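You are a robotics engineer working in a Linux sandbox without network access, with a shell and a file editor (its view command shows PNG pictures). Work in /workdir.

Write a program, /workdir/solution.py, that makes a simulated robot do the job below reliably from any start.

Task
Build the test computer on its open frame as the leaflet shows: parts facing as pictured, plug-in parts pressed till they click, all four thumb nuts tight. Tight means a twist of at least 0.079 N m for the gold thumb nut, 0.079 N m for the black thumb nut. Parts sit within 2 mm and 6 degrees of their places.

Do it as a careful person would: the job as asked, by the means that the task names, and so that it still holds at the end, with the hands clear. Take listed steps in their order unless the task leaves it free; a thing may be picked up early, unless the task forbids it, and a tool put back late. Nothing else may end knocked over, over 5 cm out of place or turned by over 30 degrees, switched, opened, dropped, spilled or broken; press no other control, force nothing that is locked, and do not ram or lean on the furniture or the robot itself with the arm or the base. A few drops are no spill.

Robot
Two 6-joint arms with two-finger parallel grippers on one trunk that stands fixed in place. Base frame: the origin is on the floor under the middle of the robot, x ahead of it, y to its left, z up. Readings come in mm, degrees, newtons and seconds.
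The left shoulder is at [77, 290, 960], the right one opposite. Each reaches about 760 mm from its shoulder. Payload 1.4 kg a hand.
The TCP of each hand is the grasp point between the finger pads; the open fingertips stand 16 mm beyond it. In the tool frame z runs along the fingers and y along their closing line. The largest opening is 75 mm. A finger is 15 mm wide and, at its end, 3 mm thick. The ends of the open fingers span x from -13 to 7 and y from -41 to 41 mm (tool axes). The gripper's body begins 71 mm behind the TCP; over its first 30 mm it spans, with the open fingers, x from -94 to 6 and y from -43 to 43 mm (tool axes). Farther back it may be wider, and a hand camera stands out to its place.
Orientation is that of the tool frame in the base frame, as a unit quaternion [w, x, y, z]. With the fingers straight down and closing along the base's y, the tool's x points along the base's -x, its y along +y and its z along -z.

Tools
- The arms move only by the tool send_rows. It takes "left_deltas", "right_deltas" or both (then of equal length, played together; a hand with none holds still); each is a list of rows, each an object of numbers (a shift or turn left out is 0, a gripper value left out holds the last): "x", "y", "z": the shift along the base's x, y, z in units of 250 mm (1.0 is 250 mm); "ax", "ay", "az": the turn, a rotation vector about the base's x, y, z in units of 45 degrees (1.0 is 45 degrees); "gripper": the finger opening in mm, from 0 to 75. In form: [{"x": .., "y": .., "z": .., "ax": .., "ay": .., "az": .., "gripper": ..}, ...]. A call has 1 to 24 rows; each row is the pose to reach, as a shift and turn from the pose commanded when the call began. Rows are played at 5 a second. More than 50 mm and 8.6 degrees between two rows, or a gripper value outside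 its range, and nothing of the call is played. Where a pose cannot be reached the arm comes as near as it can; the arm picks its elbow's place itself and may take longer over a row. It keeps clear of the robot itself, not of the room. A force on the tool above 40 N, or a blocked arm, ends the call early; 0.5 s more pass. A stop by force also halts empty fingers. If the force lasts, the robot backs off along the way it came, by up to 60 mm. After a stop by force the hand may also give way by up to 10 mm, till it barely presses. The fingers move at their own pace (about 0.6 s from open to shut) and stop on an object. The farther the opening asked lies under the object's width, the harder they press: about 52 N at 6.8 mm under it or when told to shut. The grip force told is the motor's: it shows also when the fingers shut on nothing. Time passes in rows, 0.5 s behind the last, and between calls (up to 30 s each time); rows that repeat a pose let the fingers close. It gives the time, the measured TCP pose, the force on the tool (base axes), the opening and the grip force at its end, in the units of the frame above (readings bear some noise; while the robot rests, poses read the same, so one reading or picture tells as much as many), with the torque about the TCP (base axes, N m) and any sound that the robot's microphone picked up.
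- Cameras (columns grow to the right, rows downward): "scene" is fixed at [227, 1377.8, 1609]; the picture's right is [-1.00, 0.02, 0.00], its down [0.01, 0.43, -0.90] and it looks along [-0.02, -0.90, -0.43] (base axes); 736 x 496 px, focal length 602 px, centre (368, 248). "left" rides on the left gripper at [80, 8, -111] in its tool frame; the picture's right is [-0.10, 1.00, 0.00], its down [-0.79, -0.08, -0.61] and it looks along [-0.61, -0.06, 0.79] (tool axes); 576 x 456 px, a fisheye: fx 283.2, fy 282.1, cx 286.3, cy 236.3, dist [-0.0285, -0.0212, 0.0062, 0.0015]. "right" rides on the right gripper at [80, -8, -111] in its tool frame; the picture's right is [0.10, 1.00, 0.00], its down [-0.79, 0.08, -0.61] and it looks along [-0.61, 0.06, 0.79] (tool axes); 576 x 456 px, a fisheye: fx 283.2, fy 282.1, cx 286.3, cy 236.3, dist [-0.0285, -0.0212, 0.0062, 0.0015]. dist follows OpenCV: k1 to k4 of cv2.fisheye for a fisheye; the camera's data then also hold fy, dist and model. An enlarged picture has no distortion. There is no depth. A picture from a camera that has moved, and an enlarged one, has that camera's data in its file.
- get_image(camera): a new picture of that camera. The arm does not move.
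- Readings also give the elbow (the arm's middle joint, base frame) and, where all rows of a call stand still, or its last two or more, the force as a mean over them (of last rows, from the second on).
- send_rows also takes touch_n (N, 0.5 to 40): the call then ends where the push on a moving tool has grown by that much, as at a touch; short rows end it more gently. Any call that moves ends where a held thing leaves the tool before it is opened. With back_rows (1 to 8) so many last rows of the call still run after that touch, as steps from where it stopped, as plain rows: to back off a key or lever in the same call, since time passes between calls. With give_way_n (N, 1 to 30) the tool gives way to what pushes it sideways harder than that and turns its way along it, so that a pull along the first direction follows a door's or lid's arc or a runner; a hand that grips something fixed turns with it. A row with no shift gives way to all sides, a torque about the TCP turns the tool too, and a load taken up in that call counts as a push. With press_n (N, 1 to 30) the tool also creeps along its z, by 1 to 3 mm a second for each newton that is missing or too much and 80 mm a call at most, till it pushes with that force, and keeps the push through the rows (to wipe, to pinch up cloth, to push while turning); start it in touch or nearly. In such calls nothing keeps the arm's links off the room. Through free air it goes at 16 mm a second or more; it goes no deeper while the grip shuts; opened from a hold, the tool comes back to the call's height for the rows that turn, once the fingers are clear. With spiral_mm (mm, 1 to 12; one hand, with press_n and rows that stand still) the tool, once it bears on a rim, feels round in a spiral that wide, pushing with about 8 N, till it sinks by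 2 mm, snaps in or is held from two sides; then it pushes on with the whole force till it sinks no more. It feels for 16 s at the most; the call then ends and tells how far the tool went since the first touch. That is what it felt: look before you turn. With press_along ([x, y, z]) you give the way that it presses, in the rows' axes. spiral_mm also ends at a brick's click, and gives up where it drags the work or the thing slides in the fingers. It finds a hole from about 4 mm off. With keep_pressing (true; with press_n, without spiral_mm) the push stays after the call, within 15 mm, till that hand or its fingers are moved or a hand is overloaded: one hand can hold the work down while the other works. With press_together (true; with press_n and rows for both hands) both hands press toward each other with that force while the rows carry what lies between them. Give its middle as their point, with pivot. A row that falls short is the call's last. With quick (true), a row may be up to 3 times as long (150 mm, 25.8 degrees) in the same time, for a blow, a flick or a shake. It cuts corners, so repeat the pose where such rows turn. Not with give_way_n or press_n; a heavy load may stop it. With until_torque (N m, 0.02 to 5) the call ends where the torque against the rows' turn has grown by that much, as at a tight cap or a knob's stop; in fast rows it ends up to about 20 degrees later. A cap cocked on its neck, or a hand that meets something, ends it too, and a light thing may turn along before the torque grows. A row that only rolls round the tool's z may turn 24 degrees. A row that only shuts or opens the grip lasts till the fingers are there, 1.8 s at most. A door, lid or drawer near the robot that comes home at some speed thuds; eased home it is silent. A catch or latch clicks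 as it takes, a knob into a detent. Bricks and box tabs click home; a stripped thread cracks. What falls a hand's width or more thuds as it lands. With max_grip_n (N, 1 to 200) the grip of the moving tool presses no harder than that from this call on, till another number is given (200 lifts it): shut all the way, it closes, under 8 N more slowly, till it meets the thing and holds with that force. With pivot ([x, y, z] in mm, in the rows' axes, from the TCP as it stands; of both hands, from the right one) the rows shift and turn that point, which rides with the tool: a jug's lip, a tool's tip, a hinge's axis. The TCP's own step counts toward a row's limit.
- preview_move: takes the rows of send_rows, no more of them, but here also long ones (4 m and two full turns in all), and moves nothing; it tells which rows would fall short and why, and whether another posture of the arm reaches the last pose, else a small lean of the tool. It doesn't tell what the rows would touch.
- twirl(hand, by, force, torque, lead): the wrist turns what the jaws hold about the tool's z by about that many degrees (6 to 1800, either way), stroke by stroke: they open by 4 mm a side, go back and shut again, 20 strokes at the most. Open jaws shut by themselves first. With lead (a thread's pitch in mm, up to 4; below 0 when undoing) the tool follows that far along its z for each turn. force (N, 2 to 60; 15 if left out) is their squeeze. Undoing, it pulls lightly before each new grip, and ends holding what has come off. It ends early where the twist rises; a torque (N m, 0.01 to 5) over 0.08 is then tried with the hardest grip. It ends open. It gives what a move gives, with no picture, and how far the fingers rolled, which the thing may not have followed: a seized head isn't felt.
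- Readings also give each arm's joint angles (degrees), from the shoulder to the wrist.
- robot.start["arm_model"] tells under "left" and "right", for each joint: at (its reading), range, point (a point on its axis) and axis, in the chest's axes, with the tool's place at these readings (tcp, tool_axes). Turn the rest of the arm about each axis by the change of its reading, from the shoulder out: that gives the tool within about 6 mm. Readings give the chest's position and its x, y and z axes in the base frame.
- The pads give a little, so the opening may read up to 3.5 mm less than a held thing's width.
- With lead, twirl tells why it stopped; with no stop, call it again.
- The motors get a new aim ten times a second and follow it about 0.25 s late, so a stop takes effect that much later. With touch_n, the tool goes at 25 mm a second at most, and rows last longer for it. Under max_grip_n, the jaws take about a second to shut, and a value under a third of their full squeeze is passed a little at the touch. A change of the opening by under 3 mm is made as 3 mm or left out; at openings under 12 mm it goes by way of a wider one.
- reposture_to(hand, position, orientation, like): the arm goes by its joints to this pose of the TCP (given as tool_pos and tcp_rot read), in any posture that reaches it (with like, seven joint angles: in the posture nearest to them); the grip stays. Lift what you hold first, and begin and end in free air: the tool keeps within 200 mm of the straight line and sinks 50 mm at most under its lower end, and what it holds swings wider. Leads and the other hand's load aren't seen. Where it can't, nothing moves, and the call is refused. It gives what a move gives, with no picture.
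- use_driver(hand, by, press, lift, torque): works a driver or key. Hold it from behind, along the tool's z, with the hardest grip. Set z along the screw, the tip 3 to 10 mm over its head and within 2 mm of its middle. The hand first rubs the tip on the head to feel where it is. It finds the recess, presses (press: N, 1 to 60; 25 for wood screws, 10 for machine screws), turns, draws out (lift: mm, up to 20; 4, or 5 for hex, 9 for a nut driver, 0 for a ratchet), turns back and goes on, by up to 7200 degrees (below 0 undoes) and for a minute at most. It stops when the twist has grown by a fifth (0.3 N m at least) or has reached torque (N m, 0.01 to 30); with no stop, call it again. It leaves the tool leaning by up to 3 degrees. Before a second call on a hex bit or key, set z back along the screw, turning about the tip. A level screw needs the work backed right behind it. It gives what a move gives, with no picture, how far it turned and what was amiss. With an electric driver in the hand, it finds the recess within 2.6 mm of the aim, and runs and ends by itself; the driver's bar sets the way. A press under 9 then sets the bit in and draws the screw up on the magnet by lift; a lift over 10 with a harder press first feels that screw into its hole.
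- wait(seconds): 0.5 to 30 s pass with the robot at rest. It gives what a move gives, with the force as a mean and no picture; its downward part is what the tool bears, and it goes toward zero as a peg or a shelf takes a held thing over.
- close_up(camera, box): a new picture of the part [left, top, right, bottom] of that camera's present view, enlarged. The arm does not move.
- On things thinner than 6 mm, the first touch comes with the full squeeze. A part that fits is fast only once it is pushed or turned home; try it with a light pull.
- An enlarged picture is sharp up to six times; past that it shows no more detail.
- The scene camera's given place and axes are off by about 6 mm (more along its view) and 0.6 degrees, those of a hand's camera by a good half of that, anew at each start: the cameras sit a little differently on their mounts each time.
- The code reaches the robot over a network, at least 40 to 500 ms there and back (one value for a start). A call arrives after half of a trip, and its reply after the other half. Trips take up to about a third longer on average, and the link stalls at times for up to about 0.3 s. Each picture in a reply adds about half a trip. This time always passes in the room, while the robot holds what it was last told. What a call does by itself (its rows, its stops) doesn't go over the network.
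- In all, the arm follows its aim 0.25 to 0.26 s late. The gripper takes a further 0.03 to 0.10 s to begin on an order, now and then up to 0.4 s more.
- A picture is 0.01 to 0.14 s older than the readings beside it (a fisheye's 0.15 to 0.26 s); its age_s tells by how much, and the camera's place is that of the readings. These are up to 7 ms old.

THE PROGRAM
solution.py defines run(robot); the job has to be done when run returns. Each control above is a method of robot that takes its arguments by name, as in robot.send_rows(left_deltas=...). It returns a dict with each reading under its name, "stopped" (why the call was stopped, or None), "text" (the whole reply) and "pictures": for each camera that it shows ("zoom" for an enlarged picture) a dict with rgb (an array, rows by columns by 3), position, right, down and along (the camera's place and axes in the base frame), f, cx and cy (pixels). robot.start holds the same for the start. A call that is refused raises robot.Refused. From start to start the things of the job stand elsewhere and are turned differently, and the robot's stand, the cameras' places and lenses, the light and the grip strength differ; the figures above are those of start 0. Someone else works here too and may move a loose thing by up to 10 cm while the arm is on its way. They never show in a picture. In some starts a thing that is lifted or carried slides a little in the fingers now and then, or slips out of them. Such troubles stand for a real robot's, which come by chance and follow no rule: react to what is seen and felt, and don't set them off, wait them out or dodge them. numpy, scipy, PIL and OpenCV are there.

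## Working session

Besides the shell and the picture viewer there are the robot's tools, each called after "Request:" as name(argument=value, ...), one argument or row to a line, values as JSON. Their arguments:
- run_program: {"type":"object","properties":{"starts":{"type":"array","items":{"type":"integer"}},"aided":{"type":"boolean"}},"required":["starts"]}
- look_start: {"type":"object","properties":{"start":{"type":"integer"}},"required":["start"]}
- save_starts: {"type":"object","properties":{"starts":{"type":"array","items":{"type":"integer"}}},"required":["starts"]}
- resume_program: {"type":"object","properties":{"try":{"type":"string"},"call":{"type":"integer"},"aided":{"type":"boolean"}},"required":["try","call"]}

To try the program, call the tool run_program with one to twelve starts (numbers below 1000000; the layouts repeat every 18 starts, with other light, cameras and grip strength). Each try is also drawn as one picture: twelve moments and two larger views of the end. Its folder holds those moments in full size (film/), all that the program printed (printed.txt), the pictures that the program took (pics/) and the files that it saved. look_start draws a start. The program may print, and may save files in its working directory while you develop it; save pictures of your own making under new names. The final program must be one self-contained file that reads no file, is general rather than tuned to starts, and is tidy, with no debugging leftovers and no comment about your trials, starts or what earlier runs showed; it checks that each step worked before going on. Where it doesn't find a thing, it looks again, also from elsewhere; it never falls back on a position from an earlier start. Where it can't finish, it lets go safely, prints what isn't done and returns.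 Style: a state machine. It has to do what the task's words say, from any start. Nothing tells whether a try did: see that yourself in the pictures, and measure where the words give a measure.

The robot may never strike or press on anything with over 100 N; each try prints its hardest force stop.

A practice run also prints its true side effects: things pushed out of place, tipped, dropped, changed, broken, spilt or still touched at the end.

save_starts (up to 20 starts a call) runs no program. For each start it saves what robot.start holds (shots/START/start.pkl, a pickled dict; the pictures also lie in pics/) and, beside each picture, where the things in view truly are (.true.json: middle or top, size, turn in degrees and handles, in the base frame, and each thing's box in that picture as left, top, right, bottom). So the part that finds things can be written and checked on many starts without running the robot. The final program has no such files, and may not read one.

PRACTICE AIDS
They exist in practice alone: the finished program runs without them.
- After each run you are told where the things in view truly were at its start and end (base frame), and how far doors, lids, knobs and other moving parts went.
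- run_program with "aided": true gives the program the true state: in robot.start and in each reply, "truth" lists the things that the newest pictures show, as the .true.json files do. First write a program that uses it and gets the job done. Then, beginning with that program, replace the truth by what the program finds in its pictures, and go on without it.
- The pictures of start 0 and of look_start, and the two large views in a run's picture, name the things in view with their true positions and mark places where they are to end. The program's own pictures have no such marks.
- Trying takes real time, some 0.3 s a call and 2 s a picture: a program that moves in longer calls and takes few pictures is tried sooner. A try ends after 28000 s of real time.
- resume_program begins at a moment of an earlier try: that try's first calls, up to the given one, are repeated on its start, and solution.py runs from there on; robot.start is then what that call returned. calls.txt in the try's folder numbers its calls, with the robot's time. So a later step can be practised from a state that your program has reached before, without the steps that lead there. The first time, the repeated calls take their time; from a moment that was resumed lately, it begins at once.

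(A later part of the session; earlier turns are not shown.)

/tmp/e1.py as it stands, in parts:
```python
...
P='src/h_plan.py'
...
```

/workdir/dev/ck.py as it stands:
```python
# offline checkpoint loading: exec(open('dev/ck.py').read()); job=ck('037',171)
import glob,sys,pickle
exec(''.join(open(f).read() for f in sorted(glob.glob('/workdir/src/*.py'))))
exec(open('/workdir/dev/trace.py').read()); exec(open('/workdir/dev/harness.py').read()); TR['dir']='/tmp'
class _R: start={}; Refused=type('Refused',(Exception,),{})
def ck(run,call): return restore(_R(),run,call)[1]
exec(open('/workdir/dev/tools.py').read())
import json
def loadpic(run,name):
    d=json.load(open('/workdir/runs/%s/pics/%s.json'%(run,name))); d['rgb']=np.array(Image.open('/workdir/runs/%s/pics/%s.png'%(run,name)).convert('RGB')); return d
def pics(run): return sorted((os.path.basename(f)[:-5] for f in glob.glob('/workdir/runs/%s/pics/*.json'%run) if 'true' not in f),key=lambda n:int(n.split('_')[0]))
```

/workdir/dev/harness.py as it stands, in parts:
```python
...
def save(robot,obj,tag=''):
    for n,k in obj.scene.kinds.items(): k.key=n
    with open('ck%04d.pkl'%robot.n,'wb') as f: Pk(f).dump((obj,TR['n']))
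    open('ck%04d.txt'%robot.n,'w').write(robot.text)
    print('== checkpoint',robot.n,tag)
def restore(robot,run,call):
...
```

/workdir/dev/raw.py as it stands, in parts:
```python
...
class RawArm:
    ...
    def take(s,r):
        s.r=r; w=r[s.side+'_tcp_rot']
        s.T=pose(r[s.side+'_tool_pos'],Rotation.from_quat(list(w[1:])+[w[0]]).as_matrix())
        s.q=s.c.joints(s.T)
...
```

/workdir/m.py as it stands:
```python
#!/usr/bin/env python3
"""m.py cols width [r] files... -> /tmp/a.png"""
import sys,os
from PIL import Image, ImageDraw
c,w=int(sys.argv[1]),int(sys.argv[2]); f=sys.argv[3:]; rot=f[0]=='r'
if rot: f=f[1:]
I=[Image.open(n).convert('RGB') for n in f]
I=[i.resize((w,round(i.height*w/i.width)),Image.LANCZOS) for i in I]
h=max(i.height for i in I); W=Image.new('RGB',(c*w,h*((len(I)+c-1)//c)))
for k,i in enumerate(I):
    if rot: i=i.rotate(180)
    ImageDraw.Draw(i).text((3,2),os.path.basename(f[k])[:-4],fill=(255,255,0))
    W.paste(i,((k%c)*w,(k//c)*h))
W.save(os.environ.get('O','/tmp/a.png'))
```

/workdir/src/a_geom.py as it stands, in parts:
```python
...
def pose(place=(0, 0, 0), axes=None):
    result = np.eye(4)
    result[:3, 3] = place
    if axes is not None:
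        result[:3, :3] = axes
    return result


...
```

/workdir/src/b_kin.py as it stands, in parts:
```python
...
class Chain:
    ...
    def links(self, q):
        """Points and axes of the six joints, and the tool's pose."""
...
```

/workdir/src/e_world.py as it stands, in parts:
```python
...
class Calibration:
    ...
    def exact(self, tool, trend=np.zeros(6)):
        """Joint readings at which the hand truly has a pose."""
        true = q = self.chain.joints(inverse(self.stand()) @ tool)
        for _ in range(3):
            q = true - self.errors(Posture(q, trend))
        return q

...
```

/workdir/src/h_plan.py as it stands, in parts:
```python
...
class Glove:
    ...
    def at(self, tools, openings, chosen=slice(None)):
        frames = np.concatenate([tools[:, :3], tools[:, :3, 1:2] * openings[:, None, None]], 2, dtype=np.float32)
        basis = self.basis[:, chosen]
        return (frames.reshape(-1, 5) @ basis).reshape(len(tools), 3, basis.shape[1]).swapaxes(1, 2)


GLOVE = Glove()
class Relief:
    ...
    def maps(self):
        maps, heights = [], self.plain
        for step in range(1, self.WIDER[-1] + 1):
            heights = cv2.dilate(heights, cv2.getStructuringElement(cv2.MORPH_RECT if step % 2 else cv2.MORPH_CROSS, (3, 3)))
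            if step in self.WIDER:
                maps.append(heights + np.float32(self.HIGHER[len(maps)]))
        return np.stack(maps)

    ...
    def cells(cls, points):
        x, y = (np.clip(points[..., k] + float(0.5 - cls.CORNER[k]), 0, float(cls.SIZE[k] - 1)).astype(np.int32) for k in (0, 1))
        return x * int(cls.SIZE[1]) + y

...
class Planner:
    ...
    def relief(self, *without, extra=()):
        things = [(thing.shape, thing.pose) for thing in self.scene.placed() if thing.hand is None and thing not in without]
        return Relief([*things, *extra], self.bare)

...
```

```bash
cd /workdir; for r in 049_start23 049_start24; do echo "#### $r"; grep -E "^Trouble|GIVING|^coax|^inspect|Not |checkpoint.*(check|search)|^shoved|^dragged|^press" runs/$r/printed.txt | sed 's/== checkpoint//' | cut -c1-130; done
```

```text
#### 049_start23
 69 search heat sink t=96 real=156
 207 check mainboard t=421 real=529
inspect [0.1  0.61] -0.76 0.65
 256 check gold nut t=575 real=756
inspect [ 0.26 -0.02] 0.68 0.68
 312 check gold nut t=751 real=1030
inspect [-0.38  0.1 ] 0.63 0.63
Trouble in 'deliver': the left arm was stopped: stopped in row 5 (left hand): the held thing left the tool; the commanded pose is 
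 328 search processor t=786 real=1063
 334 search processor t=795 real=1077
 340 search processor t=803 real=1091
 347 search processor t=810 real=1110
 354 search processor t=824 real=1125
 358 search processor t=835 real=1137
 362 search processor t=846 real=1149
 368 search processor t=856 real=1164
 374 search processor t=867 real=1181
 378 search processor t=881 real=1194
 382 search processor t=891 real=1206
 389 search processor t=901 real=1224
 394 search processor t=912 real=1236
 400 search processor t=921 real=1250
 406 search processor t=930 real=1266
 409 search processor t=939 real=1273
 413 search processor t=948 real=1284
 422 search processor t=957 real=1306
 426 search processor t=970 real=1315
 433 search processor t=978 real=1334
 437 search processor t=992 real=1345
 443 search processor t=1002 real=1363
 449 search processor t=1015 real=1379
 455 search processor t=1027 real=1392
 461 search processor t=1037 real=1407
 467 search processor t=1048 real=1420
 472 search processor t=1057 real=1432
 476 search processor t=1064 real=1442
 483 search processor t=1073 real=1458
 488 search processor t=1085 real=1471
 494 search processor t=1097 real=1490
 501 search processor t=1110 real=1509
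 507 search processor t=1124 real=1524
 514 search processor t=1136 real=1545
 518 search processor t=1152 real=1557
 525 search processor t=1162 real=1575
 529 search processor t=1174 real=1585
 535 search processor t=1183 real=1598
 541 search processor t=1192 real=1610
 543 search processor t=1200 real=1615
 548 search processor t=1207 real=1627
 557 search processor t=1217 real=1649
 563 search processor t=1231 real=1663
 570 search processor t=1242 real=1678
 575 search processor t=1255 real=1692
Trouble in 'search': no processor is to be seen
 575 search processor t=1255 real=1692
Trouble in 'search': no processor is to be seen
 575 search processor t=1255 real=1693
Trouble in 'search': no processor is to be seen
 575 search processor t=1255 real=1693
Trouble in 'search': no processor is to be seen
!!!! GIVING UP processor
 575 search processor t=1255 real=1693
 581 search processor t=1267 real=1707
 584 search processor t=1276 real=1716
 613 check contact frame t=1345 real=1816
inspect [-0.57  0.17] 0.41 0.48
 615 search contact frame t=1346 real=1819
 621 search contact frame t=1354 real=1834
 626 search contact frame t=1363 real=1849
 656 check heat sink t=1433 real=1957
inspect [-0.14 -0.19] 0.57 0.62
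 658 search heat sink t=1434 real=1960
 664 search heat sink t=1442 real=1974
 668 search heat sink t=1450 real=1983
 718 check black nut t=1600 real=2306
inspect [ 0.43 -0.49] -1.34 -1.34
 720 search black nut t=1601 real=2310
 725 search black nut t=1611 real=2324
 730 search black nut t=1619 real=2339
 787 check black nut t=1798 real=2779
inspect [ 0.23 -0.29] -0.84 -0.84
 789 search black nut t=1800 real=2784
 793 search black nut t=1810 real=2798
 796 search black nut t=1818 real=2809
Trouble in 'deliver': the right arm was stopped: stopped in row 7 (right hand): the held thing left the tool; the commanded pose i
 816 search power module t=1864 real=2863
coax power module drag right -45.49 0.0 [ -6.65 -50.85   0.  ] [ 504.46 -318.17  748.42]
dragged [ -6.65 -50.85   0.  ] [ -8.23 -53.06  -0.35] [0.6 0.8 4.8]
 835 search power module t=1904 real=2912
 842 search power module t=1914 real=2935
coax power module drag right -41.12 0.0 [-10.03 -27.08   0.  ] [ 486.51 -329.32  749.27]
dragged [-10.03 -27.08   0.  ] [-13.01 -31.33  -1.66] [0.8 0.9 4.4]
 916 check power module t=2106 real=3350
inspect [-0.12  0.44] 0.78 1.64
 919 search power module t=2108 real=3358
 923 search power module t=2119 real=3372
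 928 search power module t=2127 real=3388
 959 check memory t=2205 real=3535
inspect [-0.38 -1.12] 1.89 2.42
press 14.0 [-0.59  0.74  0.14] [ 0.25  0.45 -0.23] [ 0.5 -0.1 11.3] 
press 21.0 [-1.06  0.38 -1.22] [ 0.36  0.68 -0.34] [ 1.5  0.2 19.6] 
press 27.0 [-1.05  0.61 -2.38] [ 0.47  0.68 -0.33] [ 0.5 -0.8 24.2] 
press 31.0 [-2.34  1.56 -5.22] [ 0.58  0.91 -0.33] [ 1.6 -0.4 27.4] heard: snap
 976 check memory t=2244 real=3612
inspect [0.91 0.  ] -1.82 -1.03
 978 search memory t=2245 real=3616
 981 search memory t=2251 real=3626
 986 search memory t=2258 real=3643
 1017 check memory t=2334 real=3801
inspect [-0.01 -0.99] 1.54 2.48
press 14.0 [0.07 0.09 0.42] [ 0.16  0.25 -0.24] [ 1.5  0.  12.8] 
press 21.0 [ 0.19  0.6  -1.03] [ 0.38  0.37 -0.24] [ 1.  -1.4 18. ] 
press 27.0 [-0.58  1.03 -2.68] [ 0.48  0.6  -0.24] [ 1.1 -1.4 24.3] 
press 31.0 [-1.76  0.7  -4.75] [ 0.6   0.71 -0.24] [ 0.5 -0.7 28.4] heard: snap
 1035 check memory t=2375 real=3882
inspect [0.88 0.18] -2.25 -0.84
 1037 search memory t=2377 real=3885
 1040 search memory t=2382 real=3894
 1043 search memory t=2390 real=3906
coax cooler shove right 28.46 0.0 [ 70.88 -25.8    0.  ] [ 718.27 -250.01  808.19]
shoved [ 70.88 -25.8    0.  ] [ 72.06 -24.19   3.54] [-3.1 -0.4  0.1]
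 1115 check cooler t=2603 real=4263
#### 049_start24
 137 check mainboard t=221 real=336
inspect [0.36 0.25] -0.91 0.84
 205 check gold nut t=422 real=651
inspect [-0.18 -0.1 ] 0.64 0.64
Trouble in 'tighten': the right arm was stopped: stopped in row 10 (right hand): the held thing left the tool; the commanded pose 
Trouble in 'tighten': the left arm was stopped: stopped in row 13 (left hand): the held thing left the tool; the commanded pose is
Trouble in 'tighten': the left arm was stopped: stopped in row 14 (left hand): the held thing left the tool; the commanded pose is
Trouble in 'tighten': the left arm was stopped: stopped in row 14 (left hand): the held thing left the tool; the commanded pose is
Trouble in 'tighten': the left arm was stopped: stopped in row 14 (left hand): the held thing left the tool; the commanded pose is
!!!! GIVING UP gold nut
 320 check processor t=736 real=1108
inspect [0.38 0.28] -0.79 -0.33
 363 check contact frame t=827 real=1283
inspect [ 0.61 -0.33] -0.33 -0.22
Trouble in 'pick': the fingers shut to 32 mm on the heat sink
 419 check heat sink t=964 real=1489
inspect [0.13 0.29] 1.89 1.93
press 14.0 [-0.83  0.02  0.75] [ 0.2  -0.01  0.06] [ 1.  -0.8 13.1] 
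press 21.0 [-0.46  0.95 -1.74] [0.32 0.11 0.07] [-0.5  0.7 18.9] heard: snap
 434 check heat sink t=997 real=1539
inspect [ 0.08 -0.16] 0.25 0.35
 486 check black nut t=1155 real=1855
inspect [-0.38 -0.23] -1.23 -1.23
 533 check black nut t=1296 real=2202
inspect [ 0.08 -0.12] -0.68 -0.68
 572 check power module t=1386 real=2441
inspect [-0.6  -0.38] 0.92 1.63
 607 check memory t=1467 real=2608
inspect [ 0.36 -1.06] 1.82 2.41
press 14.0 [ 0.18 -0.71  0.67] [ 0.11 -0.2   0.07] [-1.  -0.8 12.7] 
press 21.0 [-0.35 -0.97 -0.42] [ 0.12 -0.08  0.07] [ 0.3 -0.5 19.7] 
press 27.0 [-0.85 -0.94 -1.4 ] [0.24 0.15 0.07] [-0.7 -0.1 25.2] 
press 31.0 [-2.48 -0.1  -4.18] [0.36 0.26 0.07] [-0.6 -0.1 29. ] heard: snap
 624 check memory t=1501 real=2686
inspect [ 1.08 -0.14] -2.11 -0.66
 655 check memory t=1570 real=2852
inspect [-0.29 -1.02] 1.49 2.54
press 14.0 [ 0.04 -0.85  0.66] [0.1  0.05 0.17] [ 0.2  0.  13.5] 
press 21.0 [-0.37 -0.72 -0.43] [0.22 0.17 0.06] [-0.2 -0.1 21.9] 
press 27.0 [-0.29 -0.68 -2.33] [0.22 0.05 0.06] [-0.4 -0.3 25.7] heard: snap
 671 check memory t=1603 real=2913
inspect [1.05 0.06] -2.49 -0.79
 718 check cooler t=1725 real=3154
inspect [0.25 0.14] 0.28 0.34
coax fan drag right -47.06 54.0 [-42.4   10.04   0.  ] [ 480.   -420.    753.59]
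dragged [-42.4   10.04   0.  ] [-51.81  11.09  -0.59] [ 2.3 -0.5  6.2]
coax fan drag right -46.19 54.0 [-40.31   6.43   0.  ] [ 435.   -415.    753.16]
dragged [-40.31   6.43   0.  ] [-44.59   7.7   -0.34] [1.9 0.2 6.6]
coax fan tip_up right 8.48 0.0 None [ 436.06 -361.28  744.  ]
Trouble in 'deliver': row 1 steps farther than a row can; nothing moved
Trouble in 'deliver': row 1 steps farther than a row can; nothing moved
 847 check fan t=2064 real=3840
inspect [0.2  0.18] 1.68 1.89
press 14.0 [-0.06 -0.84  0.93] [ 0.09  0.06 -0.16] [ 0.4  0.3 11.2] 
press 21.0 [-0.25 -0.67 -0.38] [-0.03 -0.04 -0.17] [ 1.  -1.  21.2] 
press 27.0 [-1.53 -0.2  -3.95] [ 0.21  0.29 -0.14] [ 0.6  0.2 25.9] heard: snap
 863 check fan t=2100 real=3914
inspect [-0.73 -0.29] 0.78 1.14
Trouble in 'pick': the right arm was stopped: stopped in row 7 (right hand): the arm was blocked; the commanded pose is now the me
Trouble in 'put_down': the left arm was stopped: out of reach
 926 check button t=2239 real=4192
inspect [0.07 0.07] -0.02 0.07
```

```bash
cd /workdir && r=049_start24; awk '/checkpoint 205 /,/GIVING/' runs/$r/printed.txt | grep -v " meas .* ok " | cut -c1-170 | head -70
```

```text
== checkpoint 205 check gold nut t=422 real=651
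inspect [-0.18 -0.1 ] 0.64 0.64
choose gold nut pick left 18.93 26.9 [ 0.42 -0.26 -0.87] [614.53  27.64 740.02]
== checkpoint 207 pick gold nut t=424 real=655
choose gold nut pick right 21.86 22.9 [ 0.38  0.59 -0.71] [614.73  27.41 740.01]
== checkpoint 210 pick gold nut t=433 real=666
close_on miss [ 0.19  1.53 -2.79]
close_on miss [1.24 0.47 1.23]
close_on miss [-1.97  0.15 -1.67]
close_on miss [ 0.17  0.32 -0.84]
gripped 12.2 13.5
choose gold nut deliver right 11.14 26.9 [ 0.19  0.68 -0.71] [373.78  -4.2  762.83]
== checkpoint 222 deliver gold nut t=470 real=703
hover [-2.26 -0.56] 7.76 7.76 [-0.04 -0.33 -0.18  0.16  0.02 -0.04]
hover [-0.62 -0.55] 9.81 9.81 [ 0.09 -0.01 -0.29  0.39  0.07 -0.23]
lower [-0.65 -0.58] [5.88 5.88] [-0.3 -0.7  0.5] 
bear 4.0 [-0.12 -2.19] [4.75 4.75] [-0.6  0.4  2.1] 
start nut -120 6.48 7.81 [ 0.  -1.  -6.4] 12.6
== checkpoint 235 tighten gold nut t=504 real=771
strokes right -1.0 230
stroke 0.53 0.01 12.6 [ 1.47 -1.06 -1.48] 
stroke 0.3 -0.0 12.6 [ 1.66 -0.84 -1.5 ] 
stroke 0.67 -0.0 12.9 [ 1.96 -0.66 -1.44] 
stroke 0.48 0.01 12.6 [ 1.76 -1.35 -2.01] 
stroke 0.61 0.04 12.6 [ 1.88 -1.27 -0.59] 
stroke 0.43 0.01 12.9 [ 1.98 -1.55 -1.61] 
stroke 0.67 -0.02 12.6 [ 1.87 -1.07 -1.81] 
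stroke 0.41 0.03 12.6 [ 1.55  0.74 -1.37] 
stroke 1.35 0.13 12.9 [ 1.47 -0.61  0.14] 
   #258 send_rows [] stopped in row 10 (right hand): the held thing left the tool; the commanded pose is now the measured one []
Trouble in 'tighten': the right arm was stopped: stopped in row 10 (right hand): the held thing left the tool; the commanded pose is now the measured one
== checkpoint 259 recover gold nut t=593 real=936
== checkpoint 261 tighten gold nut t=597 real=939
strokes left -1.0 240
   #270 send_rows [] stopped in row 13 (left hand): the held thing left the tool; the commanded pose is now the measured one []
Trouble in 'tighten': the left arm was stopped: stopped in row 13 (left hand): the held thing left the tool; the commanded pose is now the measured one
== checkpoint 271 recover gold nut t=624 real=968
== checkpoint 272 tighten gold nut t=627 real=970
strokes left -1.0 240
   #279 send_rows [] stopped in row 14 (left hand): the held thing left the tool; the commanded pose is now the measured one []
Trouble in 'tighten': the left arm was stopped: stopped in row 14 (left hand): the held thing left the tool; the commanded pose is now the measured one
== checkpoint 280 recover gold nut t=646 real=989
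== checkpoint 281 tighten gold nut t=648 real=991
strokes left -1.0 240
   #288 send_rows [] stopped in row 14 (left hand): the held thing left the tool; the commanded pose is now the measured one []
Trouble in 'tighten': the left arm was stopped: stopped in row 14 (left hand): the held thing left the tool; the commanded pose is now the measured one
== checkpoint 289 recover gold nut t=667 real=1011
== checkpoint 290 tighten gold nut t=670 real=1013
strokes left -1.0 240
   #297 send_rows [] stopped in row 14 (left hand): the held thing left the tool; the commanded pose is now the measured one []
Trouble in 'tighten': the left arm was stopped: stopped in row 14 (left hand): the held thing left the tool; the commanded pose is now the measured one
== checkpoint 298 recover gold nut t=688 real=1034
!!!! GIVING UP gold nut
```

```bash
cd /workdir && r=049_start24; grep -E "^(25[5-9]|26[89]|27[0189]) " runs/$r/calls.txt | cut -c1-200; cat runs/$r/ck0259.txt | head -20; grep -B3 -A1 "checkpoint 205 " runs/$r/printed.txt | cut -c1-120; grep -E "^stroke " runs/049_start23/printed.txt | cut -c1-24 | awk '{printf "%s/%s ", $2,$3} END{print ""}';  grep -E "^stroke " runs/$r/printed.txt | cut -c1-24 | awk '{printf "%s/%s ", $2,$3} END{print ""}'; grep -B8 "row 1 steps" runs/$r/printed.txt | cut -c1-150
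```

```text
255 580.9 s send_rows
256 585.2 s send_rows
257 589.0 s send_rows
258 591.8 s send_rows
259 592.6 s reposture_to
268 615.9 s send_rows
269 619.5 s send_rows
270 623.3 s send_rows
271 624.1 s reposture_to
278 640.9 s send_rows
279 644.8 s send_rows
t: 592.6
left_tool_pos: [346.5, 431.4, 1001.0]
left_tcp_rot: [0.068, -0.086, 0.994, 0.009]
left_ft_force: [0.7, 0.5, 0.6]
left_moment: [0.04, 0.02, -0.01]
left_gripper_width: 27.4
left_gripper_force: 0.0
left_joint angles: [-23.6, 11.9, 0.0, 85.7, 74.6, 88.5, -13.6]
left_elbow: [127.9, 330.1, 1218.1]
right_tool_pos: [393.5, 2.6, 794.6]
right_tcp_rot: [0.002, -0.239, 0.971, 0.0]
right_ft_force: [-0.3, 0.5, 0.0]
right_moment: [0.0, -0.05, 0.02]
right_gripper_width: 0.0
right_gripper_force: 44.5
right_joint angles: [41.0, 59.3, 0.0, 58.1, 62.4, 90.1, 13.4]
right_elbow: [247.0, -137.9, 1094.9]
chest position: [0.1, 0.1, 959.9]
chest axes: [[1.0, 0.0, 0.0], [0.0, 1.0, 0.0], [0.0, 0.0, 1.0]]stroke 0.6 0.02 12.6 [ 1.47  0.12 -0.41] 
stroke 1.72 0.17 12.9 [ 0.46 -0.24  0.08] 
stroke 1.89 0.2 12.9 [ 0.57  0.05 -0.4 ] 
== checkpoint 205 check gold nut t=422 real=651
065 meas frame         ok  q0.58 s0.49 c0.68 n510 su1.8 tw[ 2.6  0.3  0.8  0.  -0.4  0.1] @[455.3  52.4 740.9]
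0.08/-0.01 0.23/0.0 0.16/0.05 0.33/-0.0 0.48/0.01 0.06/0.03 0.14/-0.01 0.18/0.02 0.79/0.05 1.64/0.29 1.83/0.2 0.25/0.03 0.08/-0.0 0.15/-0.02 0.25/0.03 0.41/0.01 0.43/0.0 0.46/-0.0 0.51/0.02 0.13/0.05 1.76/0.19 1.55/0.21 0.4/0.03 0.29/0.02 0.35/0.05 0.35/-0.01 0.38/0.01 0.59/0.04 0.32/0.02 0.4/-0.01 1.92/0.23 1.67/0.11 0.35/0.01 0.59/0.01 0.65/0.07 0.57/-0.02 0.37/-0.03 0.41/0.03 0.73/0.01 0.2/-0.02 0.65/0.02 2.16/0.23 1.53/0.21 
0.47/0.05 0.46/0.02 0.51/0.01 0.65/0.05 0.78/-0.01 0.46/-0.04 0.7/-0.01 0.6/0.02 1.72/0.17 1.89/0.2 0.53/0.01 0.3/-0.0 0.67/-0.0 0.48/0.01 0.61/0.04 0.43/0.01 0.67/-0.02 0.41/0.03 1.35/0.13 0.8/0.02 0.06/0.01 0.76/0.0 0.32/0.01 0.5/0.02 0.52/0.01 0.71/0.05 0.48/0.01 0.27/0.03 2.37/0.27 2.13/0.31 0.6/-0.05 0.71/0.0 0.43/-0.02 0.63/-0.01 0.54/-0.01 0.65/0.01 0.33/-0.02 0.79/-0.01 1.8/0.19 1.45/0.25 
230 meas frame         ok  q0.66 s0.60 c0.72 n199 su1.8 tw[-0.  -0.5 -0.8 -0.2  0.  -0. ] @[450.1  50.  739.8]
231 meas fan           ok  q0.64 s0.54 c0.74 n350 su1.0 tw[-0.  -0.1  0.1  0.   0.1 -0.2] @[438.5  61.8 917. ]
hover [7.43 4.67] 75.33 82.03 [ 0.58  5.26  2.14 -2.33  0.67 -0.83]
hover [7.82 5.86] 75.82 82.7 [ 0.54  5.2   2.4  -2.28  0.76 -1.05]
hover [7.57 6.14] 75.34 82.45 [ 0.45  5.63  1.54 -1.59  0.64 -0.99]
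hover [7.55 6.65] 75.31 82.13 [ 0.4   5.13  2.43 -2.21  0.62 -1.  ]
lower [7.3  6.77] [74.64 81.99] [-5.4 -4.4 17.2] 
bear 4.0 [7.51 6.2 ] [75.8  83.62] [-0.3  0.7  2.7] 
Trouble in 'deliver': row 1 steps farther than a row can; nothing moved
--
234 meas frame         ok  q0.66 s0.59 c0.74 n184 su1.9 tw[-0.7 -0.1 -0.6 -0.1  0.1  0.1] @[449.4  50.5 740. ]
235 meas fan           ok  q0.65 s0.54 c0.79 n323 su0.8 tw[-0.1 -0.3  0.1  0.   0.1 -0.1] @[444.1  64.7 917.4]
hover [13.35  8.15] 75.12 83.17 [ 0.6   5.24  1.79 -0.78  0.73 -0.7 ]
hover [14.24  9.38] 75.79 83.84 [ 0.6   4.97  2.45 -1.    0.67 -1.02]
hover [13.78  9.64] 75.7 84.01 [ 0.63  5.09  2.18 -0.81  0.86 -0.72]
hover [13.74  9.75] 75.58 83.75 [ 0.61  4.9   2.5  -1.06  0.86 -0.7 ]
lower [13.31 10.59] [74.94 83.74] [-4.2 -4.2 17.6] 
bear 4.0 [12.66 10.42] [76.14 85.28] [0.6 1.2 3.2] 
Trouble in 'deliver': row 1 steps farther than a row can; nothing moved
```

```bash
cd /workdir && r=049_start24; awk '/checkpoint 863 /,/checkpoint 902/' runs/$r/printed.txt | cut -c1-170 | tail -n +5 ; cat runs/$r/ck0899.txt | sed -n 2,9p; awk '/checkpoint 363 /,/checkpoint 419/' runs/$r/printed.txt | cut -c1-150 | tail -n +5 | head -22
```

```text
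choose button pick right 20.52 25.4 [-0.15 -0.21 -0.97] [291.03 -92.45 748.  ]
== checkpoint 865 pick button t=2101 real=3920
249 meas button        ok  q0.71 s0.76 c0.66 n284 su0.6 tw[-0.5 -0.4  1.5 -0.2  0.  -0.2] @[290.5 -92.8 749.5]
250 meas button        ok  q0.62 s0.62 c0.61 n538 su2.0 tw[ 0.5 -1.   1.  -0.1  0.1  0.2] @[291.4 -93.5 749. ]
close_on miss [ -5.46  -1.48 -15.5 ]
close_on miss [ -5.41  -2.17 -15.85]
close_on miss [ -2.03  -2.09 -17.13]
close_on miss [ -2.86  -2.1  -17.38]
close_on miss [ -5.26  -3.3  -16.46]
close_on miss [ -2.96  -3.65 -17.03]
   #878 send_rows [] stopped in row 7 (right hand): the arm was blocked; the commanded pose is now the measured one []
Trouble in 'pick': the right arm was stopped: stopped in row 7 (right hand): the arm was blocked; the commanded pose is now the measured one
== checkpoint 879 recover button t=2138 real=4014
choose button pick left 20.8 25.4 [-0.15 -0.21 -0.97] [291.28 -92.7  748.05]
== checkpoint 881 pick button t=2142 real=4025
251 meas button        ok  q0.66 s0.70 c0.63 n316 su0.9 tw[-1.4 -0.3 -0.4 -0.   0.2  0. ] @[289.9 -93.  747.6]
252 meas button        ok  q0.46 s0.45 c0.47 n553 su0.8 tw[-0.2  0.5 -0.   0.1  0.1  0.2] @[290.5 -92.6 748. ]
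close_on miss [-1.36  0.24 -0.99]
gripped 15.2 16.0
choose button put_down left 18.04 29.4 [ 0.57 -0.57 -0.59] [300.   -60.   742.58]
== checkpoint 890 put_down button t=2164 real=4055
253 meas button        ok  q0.50 s0.64 c0.39 n512 su0.6 tw[-0.  -0.1  0.6  0.  -0.2 -0. ] @[300.7 -55.8 762.3]
   #898 send_rows [] None ["left hand out of reach, approached as far as the arm can: row 9 (row 9: the arm would meet the robot's body; short by 5.0 mm and 0.0 degrees)"
Trouble in 'put_down': the left arm was stopped: out of reach
== checkpoint 899 recover button t=2183 real=4085
choose button pick right 3.14 29.4 [ 0.  0. -1.] [302.33 -61.52 740.  ]
== checkpoint 902 pick button t=2189 real=4091
left_tool_pos: [283.9, -37.4, 787.4]
left_tcp_rot: [0.423, 0.328, 0.825, -0.179]
left_ft_force: [0.0, 0.3, 0.2]
left_moment: [0.0, -0.02, 0.02]
left_gripper_width: 28.9
left_gripper_force: 0.0
left_joint angles: [60.7, 26.9, 0.0, 143.9, -44.4, 103.1, 10.6]
left_elbow: [127.9, 178.1, 1194.8]
115 meas contact frame ok  q0.77 s0.81 c0.73 n517 su2.4 tw[-0.7 -1.1 -0.4  0.2 -0.3 -0.1] @[468.4  55.4 768.4]
inspect [ 0.61 -0.33] -0.33 -0.22
choose heat sink pick left 15.55 25.4 [-0.15 -0.21 -0.97] [ 286.36 -230.39  739.99]
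== checkpoint 366 pick heat sink t=828 real=1289
116 meas heat sink     ok  q0.66 s0.59 c0.73 n205 su1.8 tw[-0.4 -4.2  0.3 -0.3 -0.3 -0.1] @[ 286.  -234.6  740.2]
117 meas heat sink     ok  q0.65 s0.66 c0.64 n471 su2.6 tw[-1.1 -0.2 -0.5  0.1 -0.1 -0.8] @[ 284.9 -232.8  739.4]
close_on miss [ 2.36 -5.39 -8.24]
close_on miss [ 2.82 -4.07 -7.91]
close_on miss [ 3.15 -4.05 -8.04]
close_on miss [ 2.91 -3.23 -8.14]
close_on miss [ 3.64 -3.73 -7.84]
close_on miss [ 3.85 -3.42 -7.7 ]
close_on miss [ 3.86 -5.26 -7.84]
gripped 0.0 20.0
Trouble in 'pick': the fingers shut to 32 mm on the heat sink
== checkpoint 382 recover heat sink t=869 real=1331
choose heat sink pick right 15.87 33.4 [ 0.3   0.4  -0.87] [ 285.68 -232.95  739.87]
== checkpoint 384 pick heat sink t=873 real=1337
118 meas heat sink     ok  q0.72 s0.75 c0.69 n473 su2.0 tw[-2.6  0.4 -0.1  0.4  0.6 -2.4] @[ 282.9 -232.5  739.7]
119 meas heat sink     ok  q0.67 s0.73 c0.61 n430 su0.5 tw[ 0.3  0.2 -0.2  0.1  0.1 -0. ] @[ 285.5 -232.5  739.7]
close_on miss [-2.37 -6.03  2.41]
close_on miss [ 0.6  -1.56  1.35]
```

```bash
cd /workdir && r=049_start24; ./m.py 4 400 runs/$r/m{116,117,249,250}.jpg; cat > /tmp/c4.py <<'EOF'
exec(open('dev/ck.py').read())
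for call in (366,865):
    job=ck('049_start24',call); m=job.move; a=m.arm; T=job.thing.pose@m.grasp
    q=a.calibration.exact(T); print(a.side,'q',q.round(1),'axes',T[:3,:3].round(2).tolist(),T[:3,3].round())
    pts,_,_=a.chain.links(q); print(pts.round().tolist())
    R=job.planner.relief(job.thing); P=GLOVE.at(T[None],np.array([m.opening]))[0]; d=P[:,2]-R.maps[2].take(R.cells(P)); 
    for k in np.argsort(d)[:400:40]: print(GLOVE.points[k].round(),P[k].round(),d[k].round(1),end='; ')
    print()
EOF
python3 /tmp/c4.py; grep -n -A14 "^def hand_body" src/d_models.py; grep -n "FINGER_LEVELS =" -A3 src/d_models.py
```

```text
left q [ 58.   79.6  27.1  66.5  76.  112.9] axes [[-0.57, -0.81, -0.15], [-0.78, 0.59, -0.21], [0.26, 0.0, -0.97]] [ 289. -226.  768.]
[[60.0, 300.0, 960.0], [71.0, 283.0, 960.0], [208.0, 63.0, 1008.0], [342.0, -151.0, 994.0], [346.0, -158.0, 921.0], [346.0, -158.0, 921.0]]
[-36. -10. -18.] [ 331. -209.  776.] -1.3; [-11.  -5.   6.] [ 308. -230.  760.] 14.5; [-11.   0.   6.] [ 284. -212.  760.] 18.5; [ 7. -0.  6.] [ 295. -240.  764.] 22.9; [-30.  -1. -11.] [ 319. -209.  771.] 26.0; [ 7. -6. -1.] [ 301. -242.  771.] 29.5; [-21.   8. -11.] [ 287. -196.  774.] 32.4; [ 7.  1. -8.] [ 276. -222.  777.] 36.1; [  7. -10. -18.] [ 307. -241.  787.] 41.9; [-11.  -2. -32.] [ 313. -220.  796.] 50.4; 
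right q [43.3 53.1 84.1 60.3 94.2 -6.5] axes [[-0.56, -0.81, -0.15], [-0.79, 0.58, -0.21], [0.26, -0.0, -0.97]] [298. -83. 760.]
[[60.0, -300.0, 960.0], [75.0, -286.0, 960.0], [228.0, -142.0, 1118.0], [382.0, 3.0, 979.0], [365.0, -13.0, 909.0], [365.0, -13.0, 909.0]]
[-6.  3. 16.] [286. -72. 743.] 1.9; [ 7.  3. 13.] [279. -81. 750.] 8.4; [2. 5. 6.] [282. -76. 755.] 13.9; [-7. -6. -1.] [317. -88. 759.] 18.1; [ 7. -1. -1.] [305. -95. 763.] 21.6; [-8. -1. -8.] [315. -83. 766.] 24.5; [ 7. -1. -8.] [307. -94. 769.] 28.2; [-94. -25. -52.] [389. -20. 786.] 32.8; [-41. -22. -45.] [356. -61. 793.] 39.8; [-36.   3. -38.] [312. -37. 788.] 46.6; 
11:def hand_body():
12-    """Gripper body, wrist and camera in the tool frame."""
13-    return [box((-94, 7), (-43, 43), (-86, -62), None, sharp=False),
14-            rod(-44, 0, 60, (-200, -86), None, sides=8, sharp=False),
15-            box((-20, 75), (-12, 12), (-150, -125), None, sharp=False),
16-            box((-18, 18), (-20, 20), (-25, -1), None, pose((80, 0, -111), ry(-37)), sharp=False)]
17-
18-
19-@functools.lru_cache(maxsize=64)
20-def hand_shape(opening):
21-    solids = hand_body()
22-    for side in (1, -1):
23-        rings = [oblong((back, 6.6), (side * (opening / 2 + inner), side * (opening / 2 + outer)), z)
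24-                 for z, back, inner, outer in FINGER_LEVELS]
25-        solids += [Solid(rings[0], rings[1], FINGER), Solid(rings[1], rings[2], FINGER),
8:FINGER_LEVELS = ((TIP, -5.9, 0.1, 2.8), (-11.3, -29.7, 0.9, 7.6), (-52.0, -65.4, 3.5, 24.5))
9-
10-
11-def hand_body():
```

View /tmp/a.png

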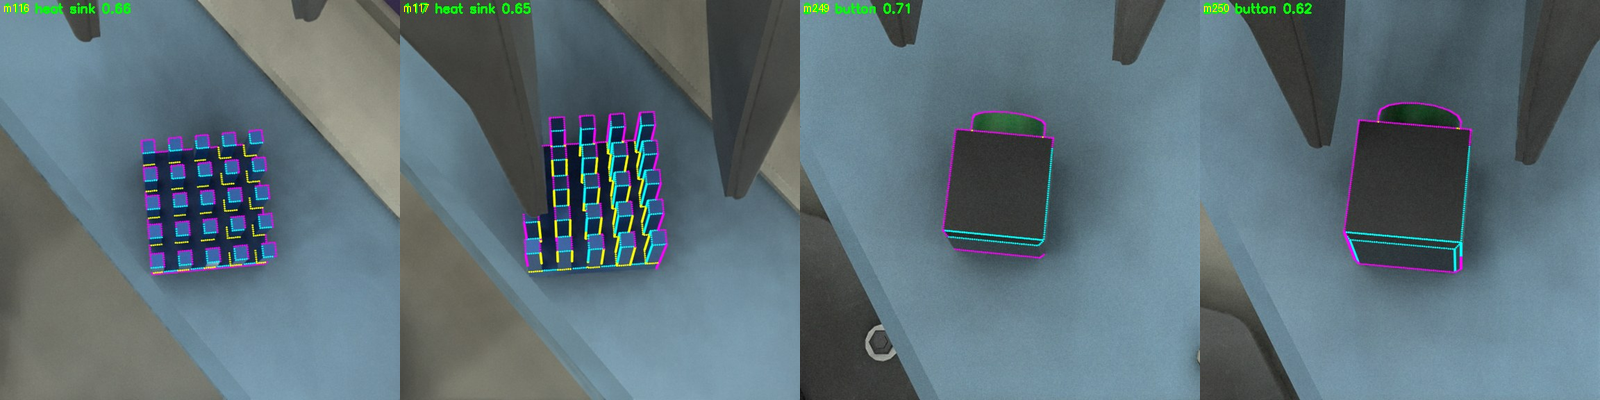

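```bash
cd /workdir && ls runs/049_start24/film/; python3 -c "
from PIL import Image
import glob
for f in sorted(glob.glob('runs/049_start24/film/*')): print(f,Image.open(f).size)" | tail -3
```

```text
00_0s.png
01_47s.png
02_128s.png
03_207s.png
04_326s.png
05_512s.png
06_785s.png
07_974s.png
08_1204s.png
09_1485s.png
10_2033s.png
11_2257s.png
runs/049_start24/film/09_1485s.png (640, 400)
runs/049_start24/film/10_2033s.png (640, 400)
runs/049_start24/film/11_2257s.png (640, 400)
```

View /workdir/runs/049_start24/film.png

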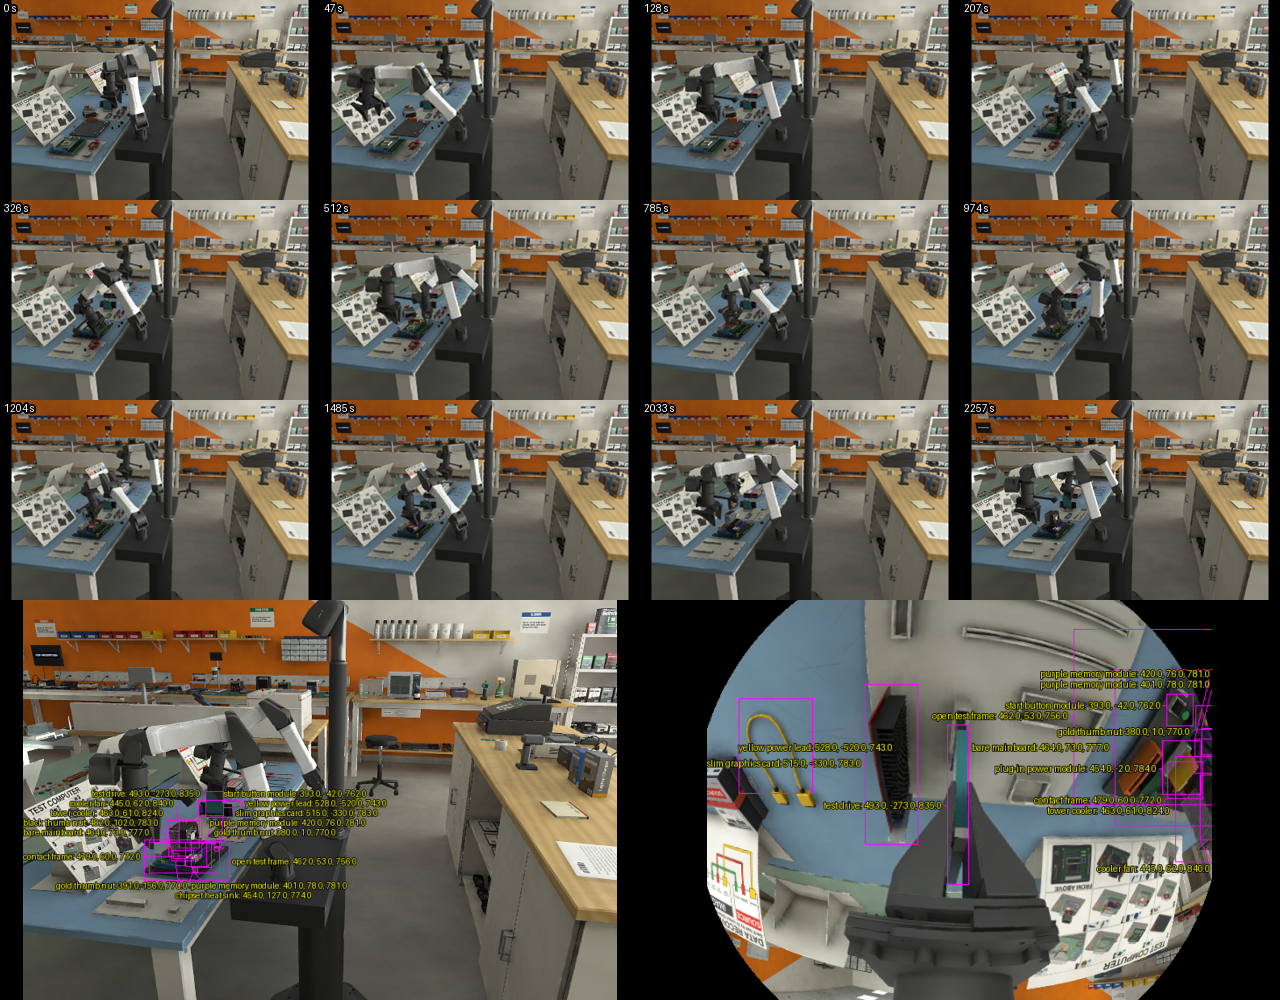

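```bash
cd /workdir && python3 -c "
from PIL import Image
r='runs/049_start24/film/'
a=[Image.open(r+f).crop(b).resize((700,560),Image.LANCZOS) for f,b in (('11_2257s.png',(70,80,270,240)),('02_128s.png',(70,100,270,260)))]
o=Image.new('RGB',(1400,560)); o.paste(a[0],(0,0)); o.paste(a[1],(700,0)); o=o.point(lambda v:255*(v/255)**.6); o.save('/tmp/a.png')"; grep -E "^(93[3-6]) " runs/049_start24/calls.txt
```

```text
933 2254.4 s send_rows
934 2257.1 s send_rows
```

View /tmp/a.png

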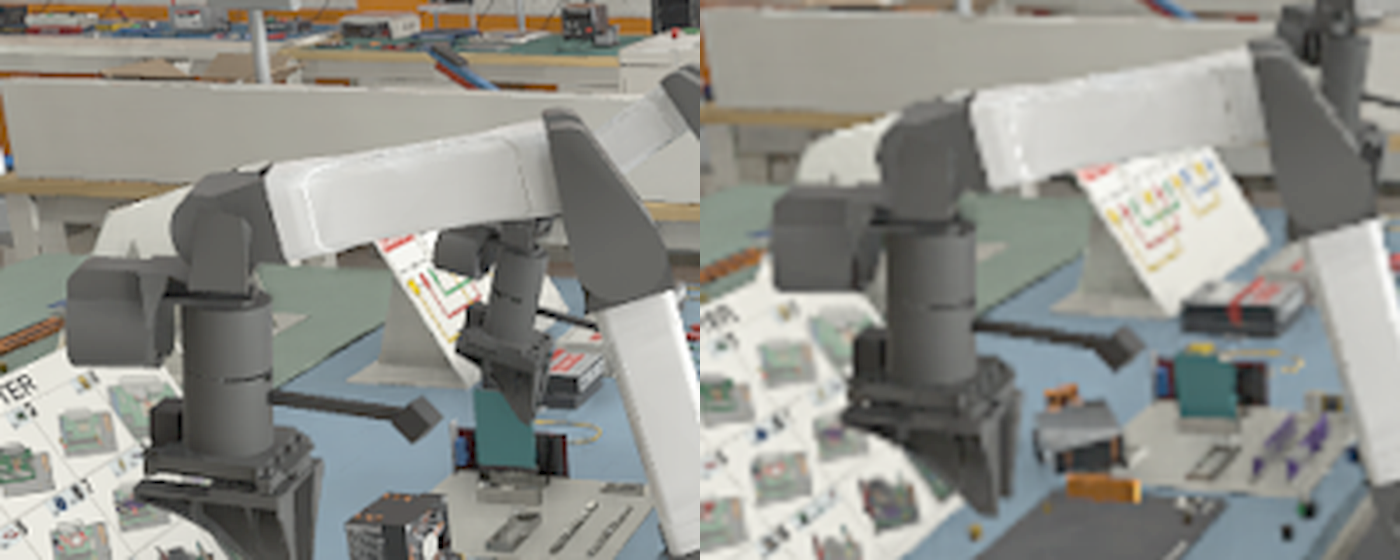

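```bash
cd /workdir && r=049_start23; awk '/checkpoint 312 /,/checkpoint 362 /' runs/$r/printed.txt | cut -c1-150 | tail -n +5; grep -c "iden processor" runs/$r/printed.txt;  grep "iden processor" runs/$r/printed.txt | cut -c1-130 | head -12; grep -n -A9 "^def processor_model" src/d_models.py;  grep -n -A6 "^def board_tray_model" src/d_models.py; grep -n -A5 "^def nut_model" src/d_models.py
```

```text
choose processor pick left 5.99 53.4 [-0.  0. -1.] [457.34 402.53 756.  ]
== checkpoint 314 pick processor t=753 real=1033
080 meas processor     ok  q0.83 s0.81 c0.85 n814 su0.8 tw[ 0.1  0.9 -0.4  0.   0.   0.1] @[457.5 403.4 755.6]
081 meas processor     ok  q0.73 s0.76 c0.70 n878 su0.5 tw[-0.2  0.1 -0.2 -0.1  0.1  0. ] @[457.2 403.1 755.7]
close_on miss [-0.72 -0.04  1.11]
close_on miss [-0.14  0.99  0.41]
gripped 38.9 40.0
choose processor deliver left 2.59 49.4 [-0.01  0.   -1.  ] [496.81 109.45 765.96]
== checkpoint 324 deliver processor t=779 real=1056
   #325 send_rows [] stopped in row 5 (left hand): the held thing left the tool; the commanded pose is now the measured one []
Trouble in 'deliver': the left arm was stopped: stopped in row 5 (left hand): the held thing left the tool; the commanded pose is now the measured one
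== checkpoint 326 recover processor t=782 real=1060
== checkpoint 328 search processor t=786 real=1063
082 meas black nut     ok  q0.64 s0.80 c0.52 n200 su0.6 tw[-1.1  0.4 -1.7 -0.1 -0.  -0.1] @[489.4 480.3 738.3]
083 iden processor     BAD q0.21 s0.08 c0.53 n697 su1.8 tw[-4.1 -0.4 -0.1 -0.  -0.  -3.5] @[357.9 399.6 739.9]
== checkpoint 334 search processor t=795 real=1077
084 meas black nut     ok  q0.61 s0.71 c0.52 n283 su0.7 tw[-0.1 -0.9  2.3  0.3 -0.3 -0.3] @[490.2 479.  742.2]
085 iden processor     BAD q0.03 s0.00 c0.28 n69 su0.0 tw[ 0.1 -0.  -0.   0.  -0.  -0.1] @[693.6 335.6 744.7]
== checkpoint 340 search processor t=803 real=1091
086 meas black nut     ok  q0.63 s0.79 c0.50 n208 su1.2 tw[-2.6  1.6 -0.5  0.2  0.3  0.2] @[448.3 471.3 739.5]
087 iden processor     BAD q0.34 s0.28 c0.42 n132 su1.5 tw[-0.9  4.2 -0.2  0.  -0.   5.8] @[ 915.  -165.9  739.8]
088 iden processor     BAD q0.16 s0.06 c0.41 n730 su0.5 tw[-0.9 -0.4 -0.   0.  -0.   2.4] @[356.1 447.5 740. ]
089 iden processor     BAD q0.38 s0.27 c0.53 n140 su1.0 tw[ 1.1  1.6 -0.6  0.1  0.1 -2.4] @[801.6 -91.7 739.4]
090 iden processor     BAD q0.25 s0.16 c0.39 n542 su1.0 tw[-1.1  3.3  0.2 -0.  -0.   0.6] @[402.7   4.7 751.4]
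== checkpoint 347 search processor t=810 real=1110
091 iden processor     BAD q0.00 s0.00 c0.00 n0 su0.0 tw[0. 0. 0. 0. 0. 0.] @[ 506.6 -439.5  747. ]
092 iden processor     BAD q0.18 s0.23 c0.14 n69 su2.8 tw[ -4.6   3.1   0.8   0.   -0.  -15.1] @[ 498.9 -104.6  744.8]
093 iden processor     BAD q0.15 s0.05 c0.41 n360 su1.3 tw[ 2.  -0.7 -0.2 -0.   0.  -8.8] @[420.4 -99.8 739.8]
== checkpoint 354 search processor t=824 real=1125
094 iden processor     BAD q0.47 s0.52 c0.42 n129 su2.4 tw[  1.9   4.2  -0.7   0.1  -0.  -13.3] @[ 870.9 -153.   739.3]
095 iden processor     BAD q0.27 s0.32 c0.23 n235 su0.5 tw[ 3.4  0.3 -0.2 -0.  -0.  -2.1] @[493.5 250.6 984.7]
== checkpoint 358 search processor t=835 real=1137
096 iden processor     BAD q0.32 s0.23 c0.43 n224 su1.7 tw[ 5.5  3.3  0.1 -0.1 -0.   7.7] @[867.8 -85.1 740.1]
== checkpoint 362 search processor t=846 real=1149
126
083 iden processor     BAD q0.21 s0.08 c0.53 n697 su1.8 tw[-4.1 -0.4 -0.1 -0.  -0.  -3.5] @[357.9 399.6 739.9]
085 iden processor     BAD q0.03 s0.00 c0.28 n69 su0.0 tw[ 0.1 -0.  -0.   0.  -0.  -0.1] @[693.6 335.6 744.7]
087 iden processor     BAD q0.34 s0.28 c0.42 n132 su1.5 tw[-0.9  4.2 -0.2  0.  -0.   5.8] @[ 915.  -165.9  739.8]
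088 iden processor     BAD q0.16 s0.06 c0.41 n730 su0.5 tw[-0.9 -0.4 -0.   0.  -0.   2.4] @[356.1 447.5 740. ]
089 iden processor     BAD q0.38 s0.27 c0.53 n140 su1.0 tw[ 1.1  1.6 -0.6  0.1  0.1 -2.4] @[801.6 -91.7 739.4]
090 iden processor     BAD q0.25 s0.16 c0.39 n542 su1.0 tw[-1.1  3.3  0.2 -0.  -0.   0.6] @[402.7   4.7 751.4]
091 iden processor     BAD q0.00 s0.00 c0.00 n0 su0.0 tw[0. 0. 0. 0. 0. 0.] @[ 506.6 -439.5  747. ]
092 iden processor     BAD q0.18 s0.23 c0.14 n69 su2.8 tw[ -4.6   3.1   0.8   0.   -0.  -15.1] @[ 498.9 -104.6  744.8]
093 iden processor     BAD q0.15 s0.05 c0.41 n360 su1.3 tw[ 2.  -0.7 -0.2 -0.   0.  -8.8] @[420.4 -99.8 739.8]
094 iden processor     BAD q0.47 s0.52 c0.42 n129 su2.4 tw[  1.9   4.2  -0.7   0.1  -0.  -13.3] @[ 870.9 -153.   739.3]
095 iden processor     BAD q0.27 s0.32 c0.23 n235 su0.5 tw[ 3.4  0.3 -0.2 -0.  -0.  -2.1] @[493.5 250.6 984.7]
096 iden processor     BAD q0.32 s0.23 c0.43 n224 su1.7 tw[ 5.5  3.3  0.1 -0.1 -0.   7.7] @[867.8 -85.1 740.1]
70:def processor_model():
71-    def cut(half, corner):
72-        return [(half, half), (corner - half, half), (-half, half - corner), (-half, -half), (half, -half)]
73-
74-    stripe = [(-16.6, 5.7), (-5.7, 16.6), (-9.4, 16.6), (-16.6, 9.4)]
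75-    return Shape([prism(cut(20, 7), (0, 1.6), GREEN), prism(cut(18.5, 7.3), (1.6, 4.7), SILVER),
76-                  prism(stripe, (4.7, 4.75), (165, 60, 54))])
77-
78-
79-def contact_frame_model():
177:def board_tray_model():
178-    """Origin: on the bench under the middle of the mainboard."""
179-    return Shape([box((-192.9, 73), (-104, 104), (0, 4), TRAY), box((-65, 65), (-65, 65), (4, 19.5), None, sharp=False),
180-                  box(span(-150, 22), span(60, 22), (4, 16), TRAY),
181-                  *(box(span(-150, 24), span(-35 + side * 28.3, 15.5), (4, 16), TRAY) for side in (1, -1))])
182-
183-
107:def nut_model(colour):
108-    return Shape([rod(0, 0, 13.55, (0, 13.55), colour), rod(0, 0, (13.55, 10.1), (13.55, 14.85), colour),
109-                  rod(0, 0, 4.5, (-0.02, 1), PITCH, sides=10)])
110-
111-
112-def heat_sink_model():
```

```bash
cd /workdir && r=049_start23; ./m.py 4 400 runs/$r/m{082,083,084,086}.jpg; ls runs/$r/pics | grep -v json | sed -n '/^3[23][0-9]_/p' | tr '\n' ' '; grep -E "^(32[89]|33[0-9]) " runs/$r/calls.txt | tr '\n' ';'; ls runs/$r/pics | grep -v json | sed -n 60,75p | tr '\n' ' '
```

```text
328 786.5 s send_rows;329 792.4 s send_rows;330 793.4 s send_rows;331 795.0 s send_rows;332 795.3 s get_image;333 795.7 s close_up;334 796.6 s close_up;335 803.1 s send_rows;336 803.3 s get_image;337 803.8 s close_up;338 805.0 s close_up;339 805.6 s close_up;088_zoom.png 089_zoom.png 090_zoom.png 094_zoom.png 098_zoom.png 1000_zoom.png 1001_zoom.png 1005_zoom.png 1008_zoom.png 1015_zoom.png 1016_zoom.png 1018_zoom.png 1019_zoom.png 1030_zoom.png 1031_zoom.png 1034_zoom.png 
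```

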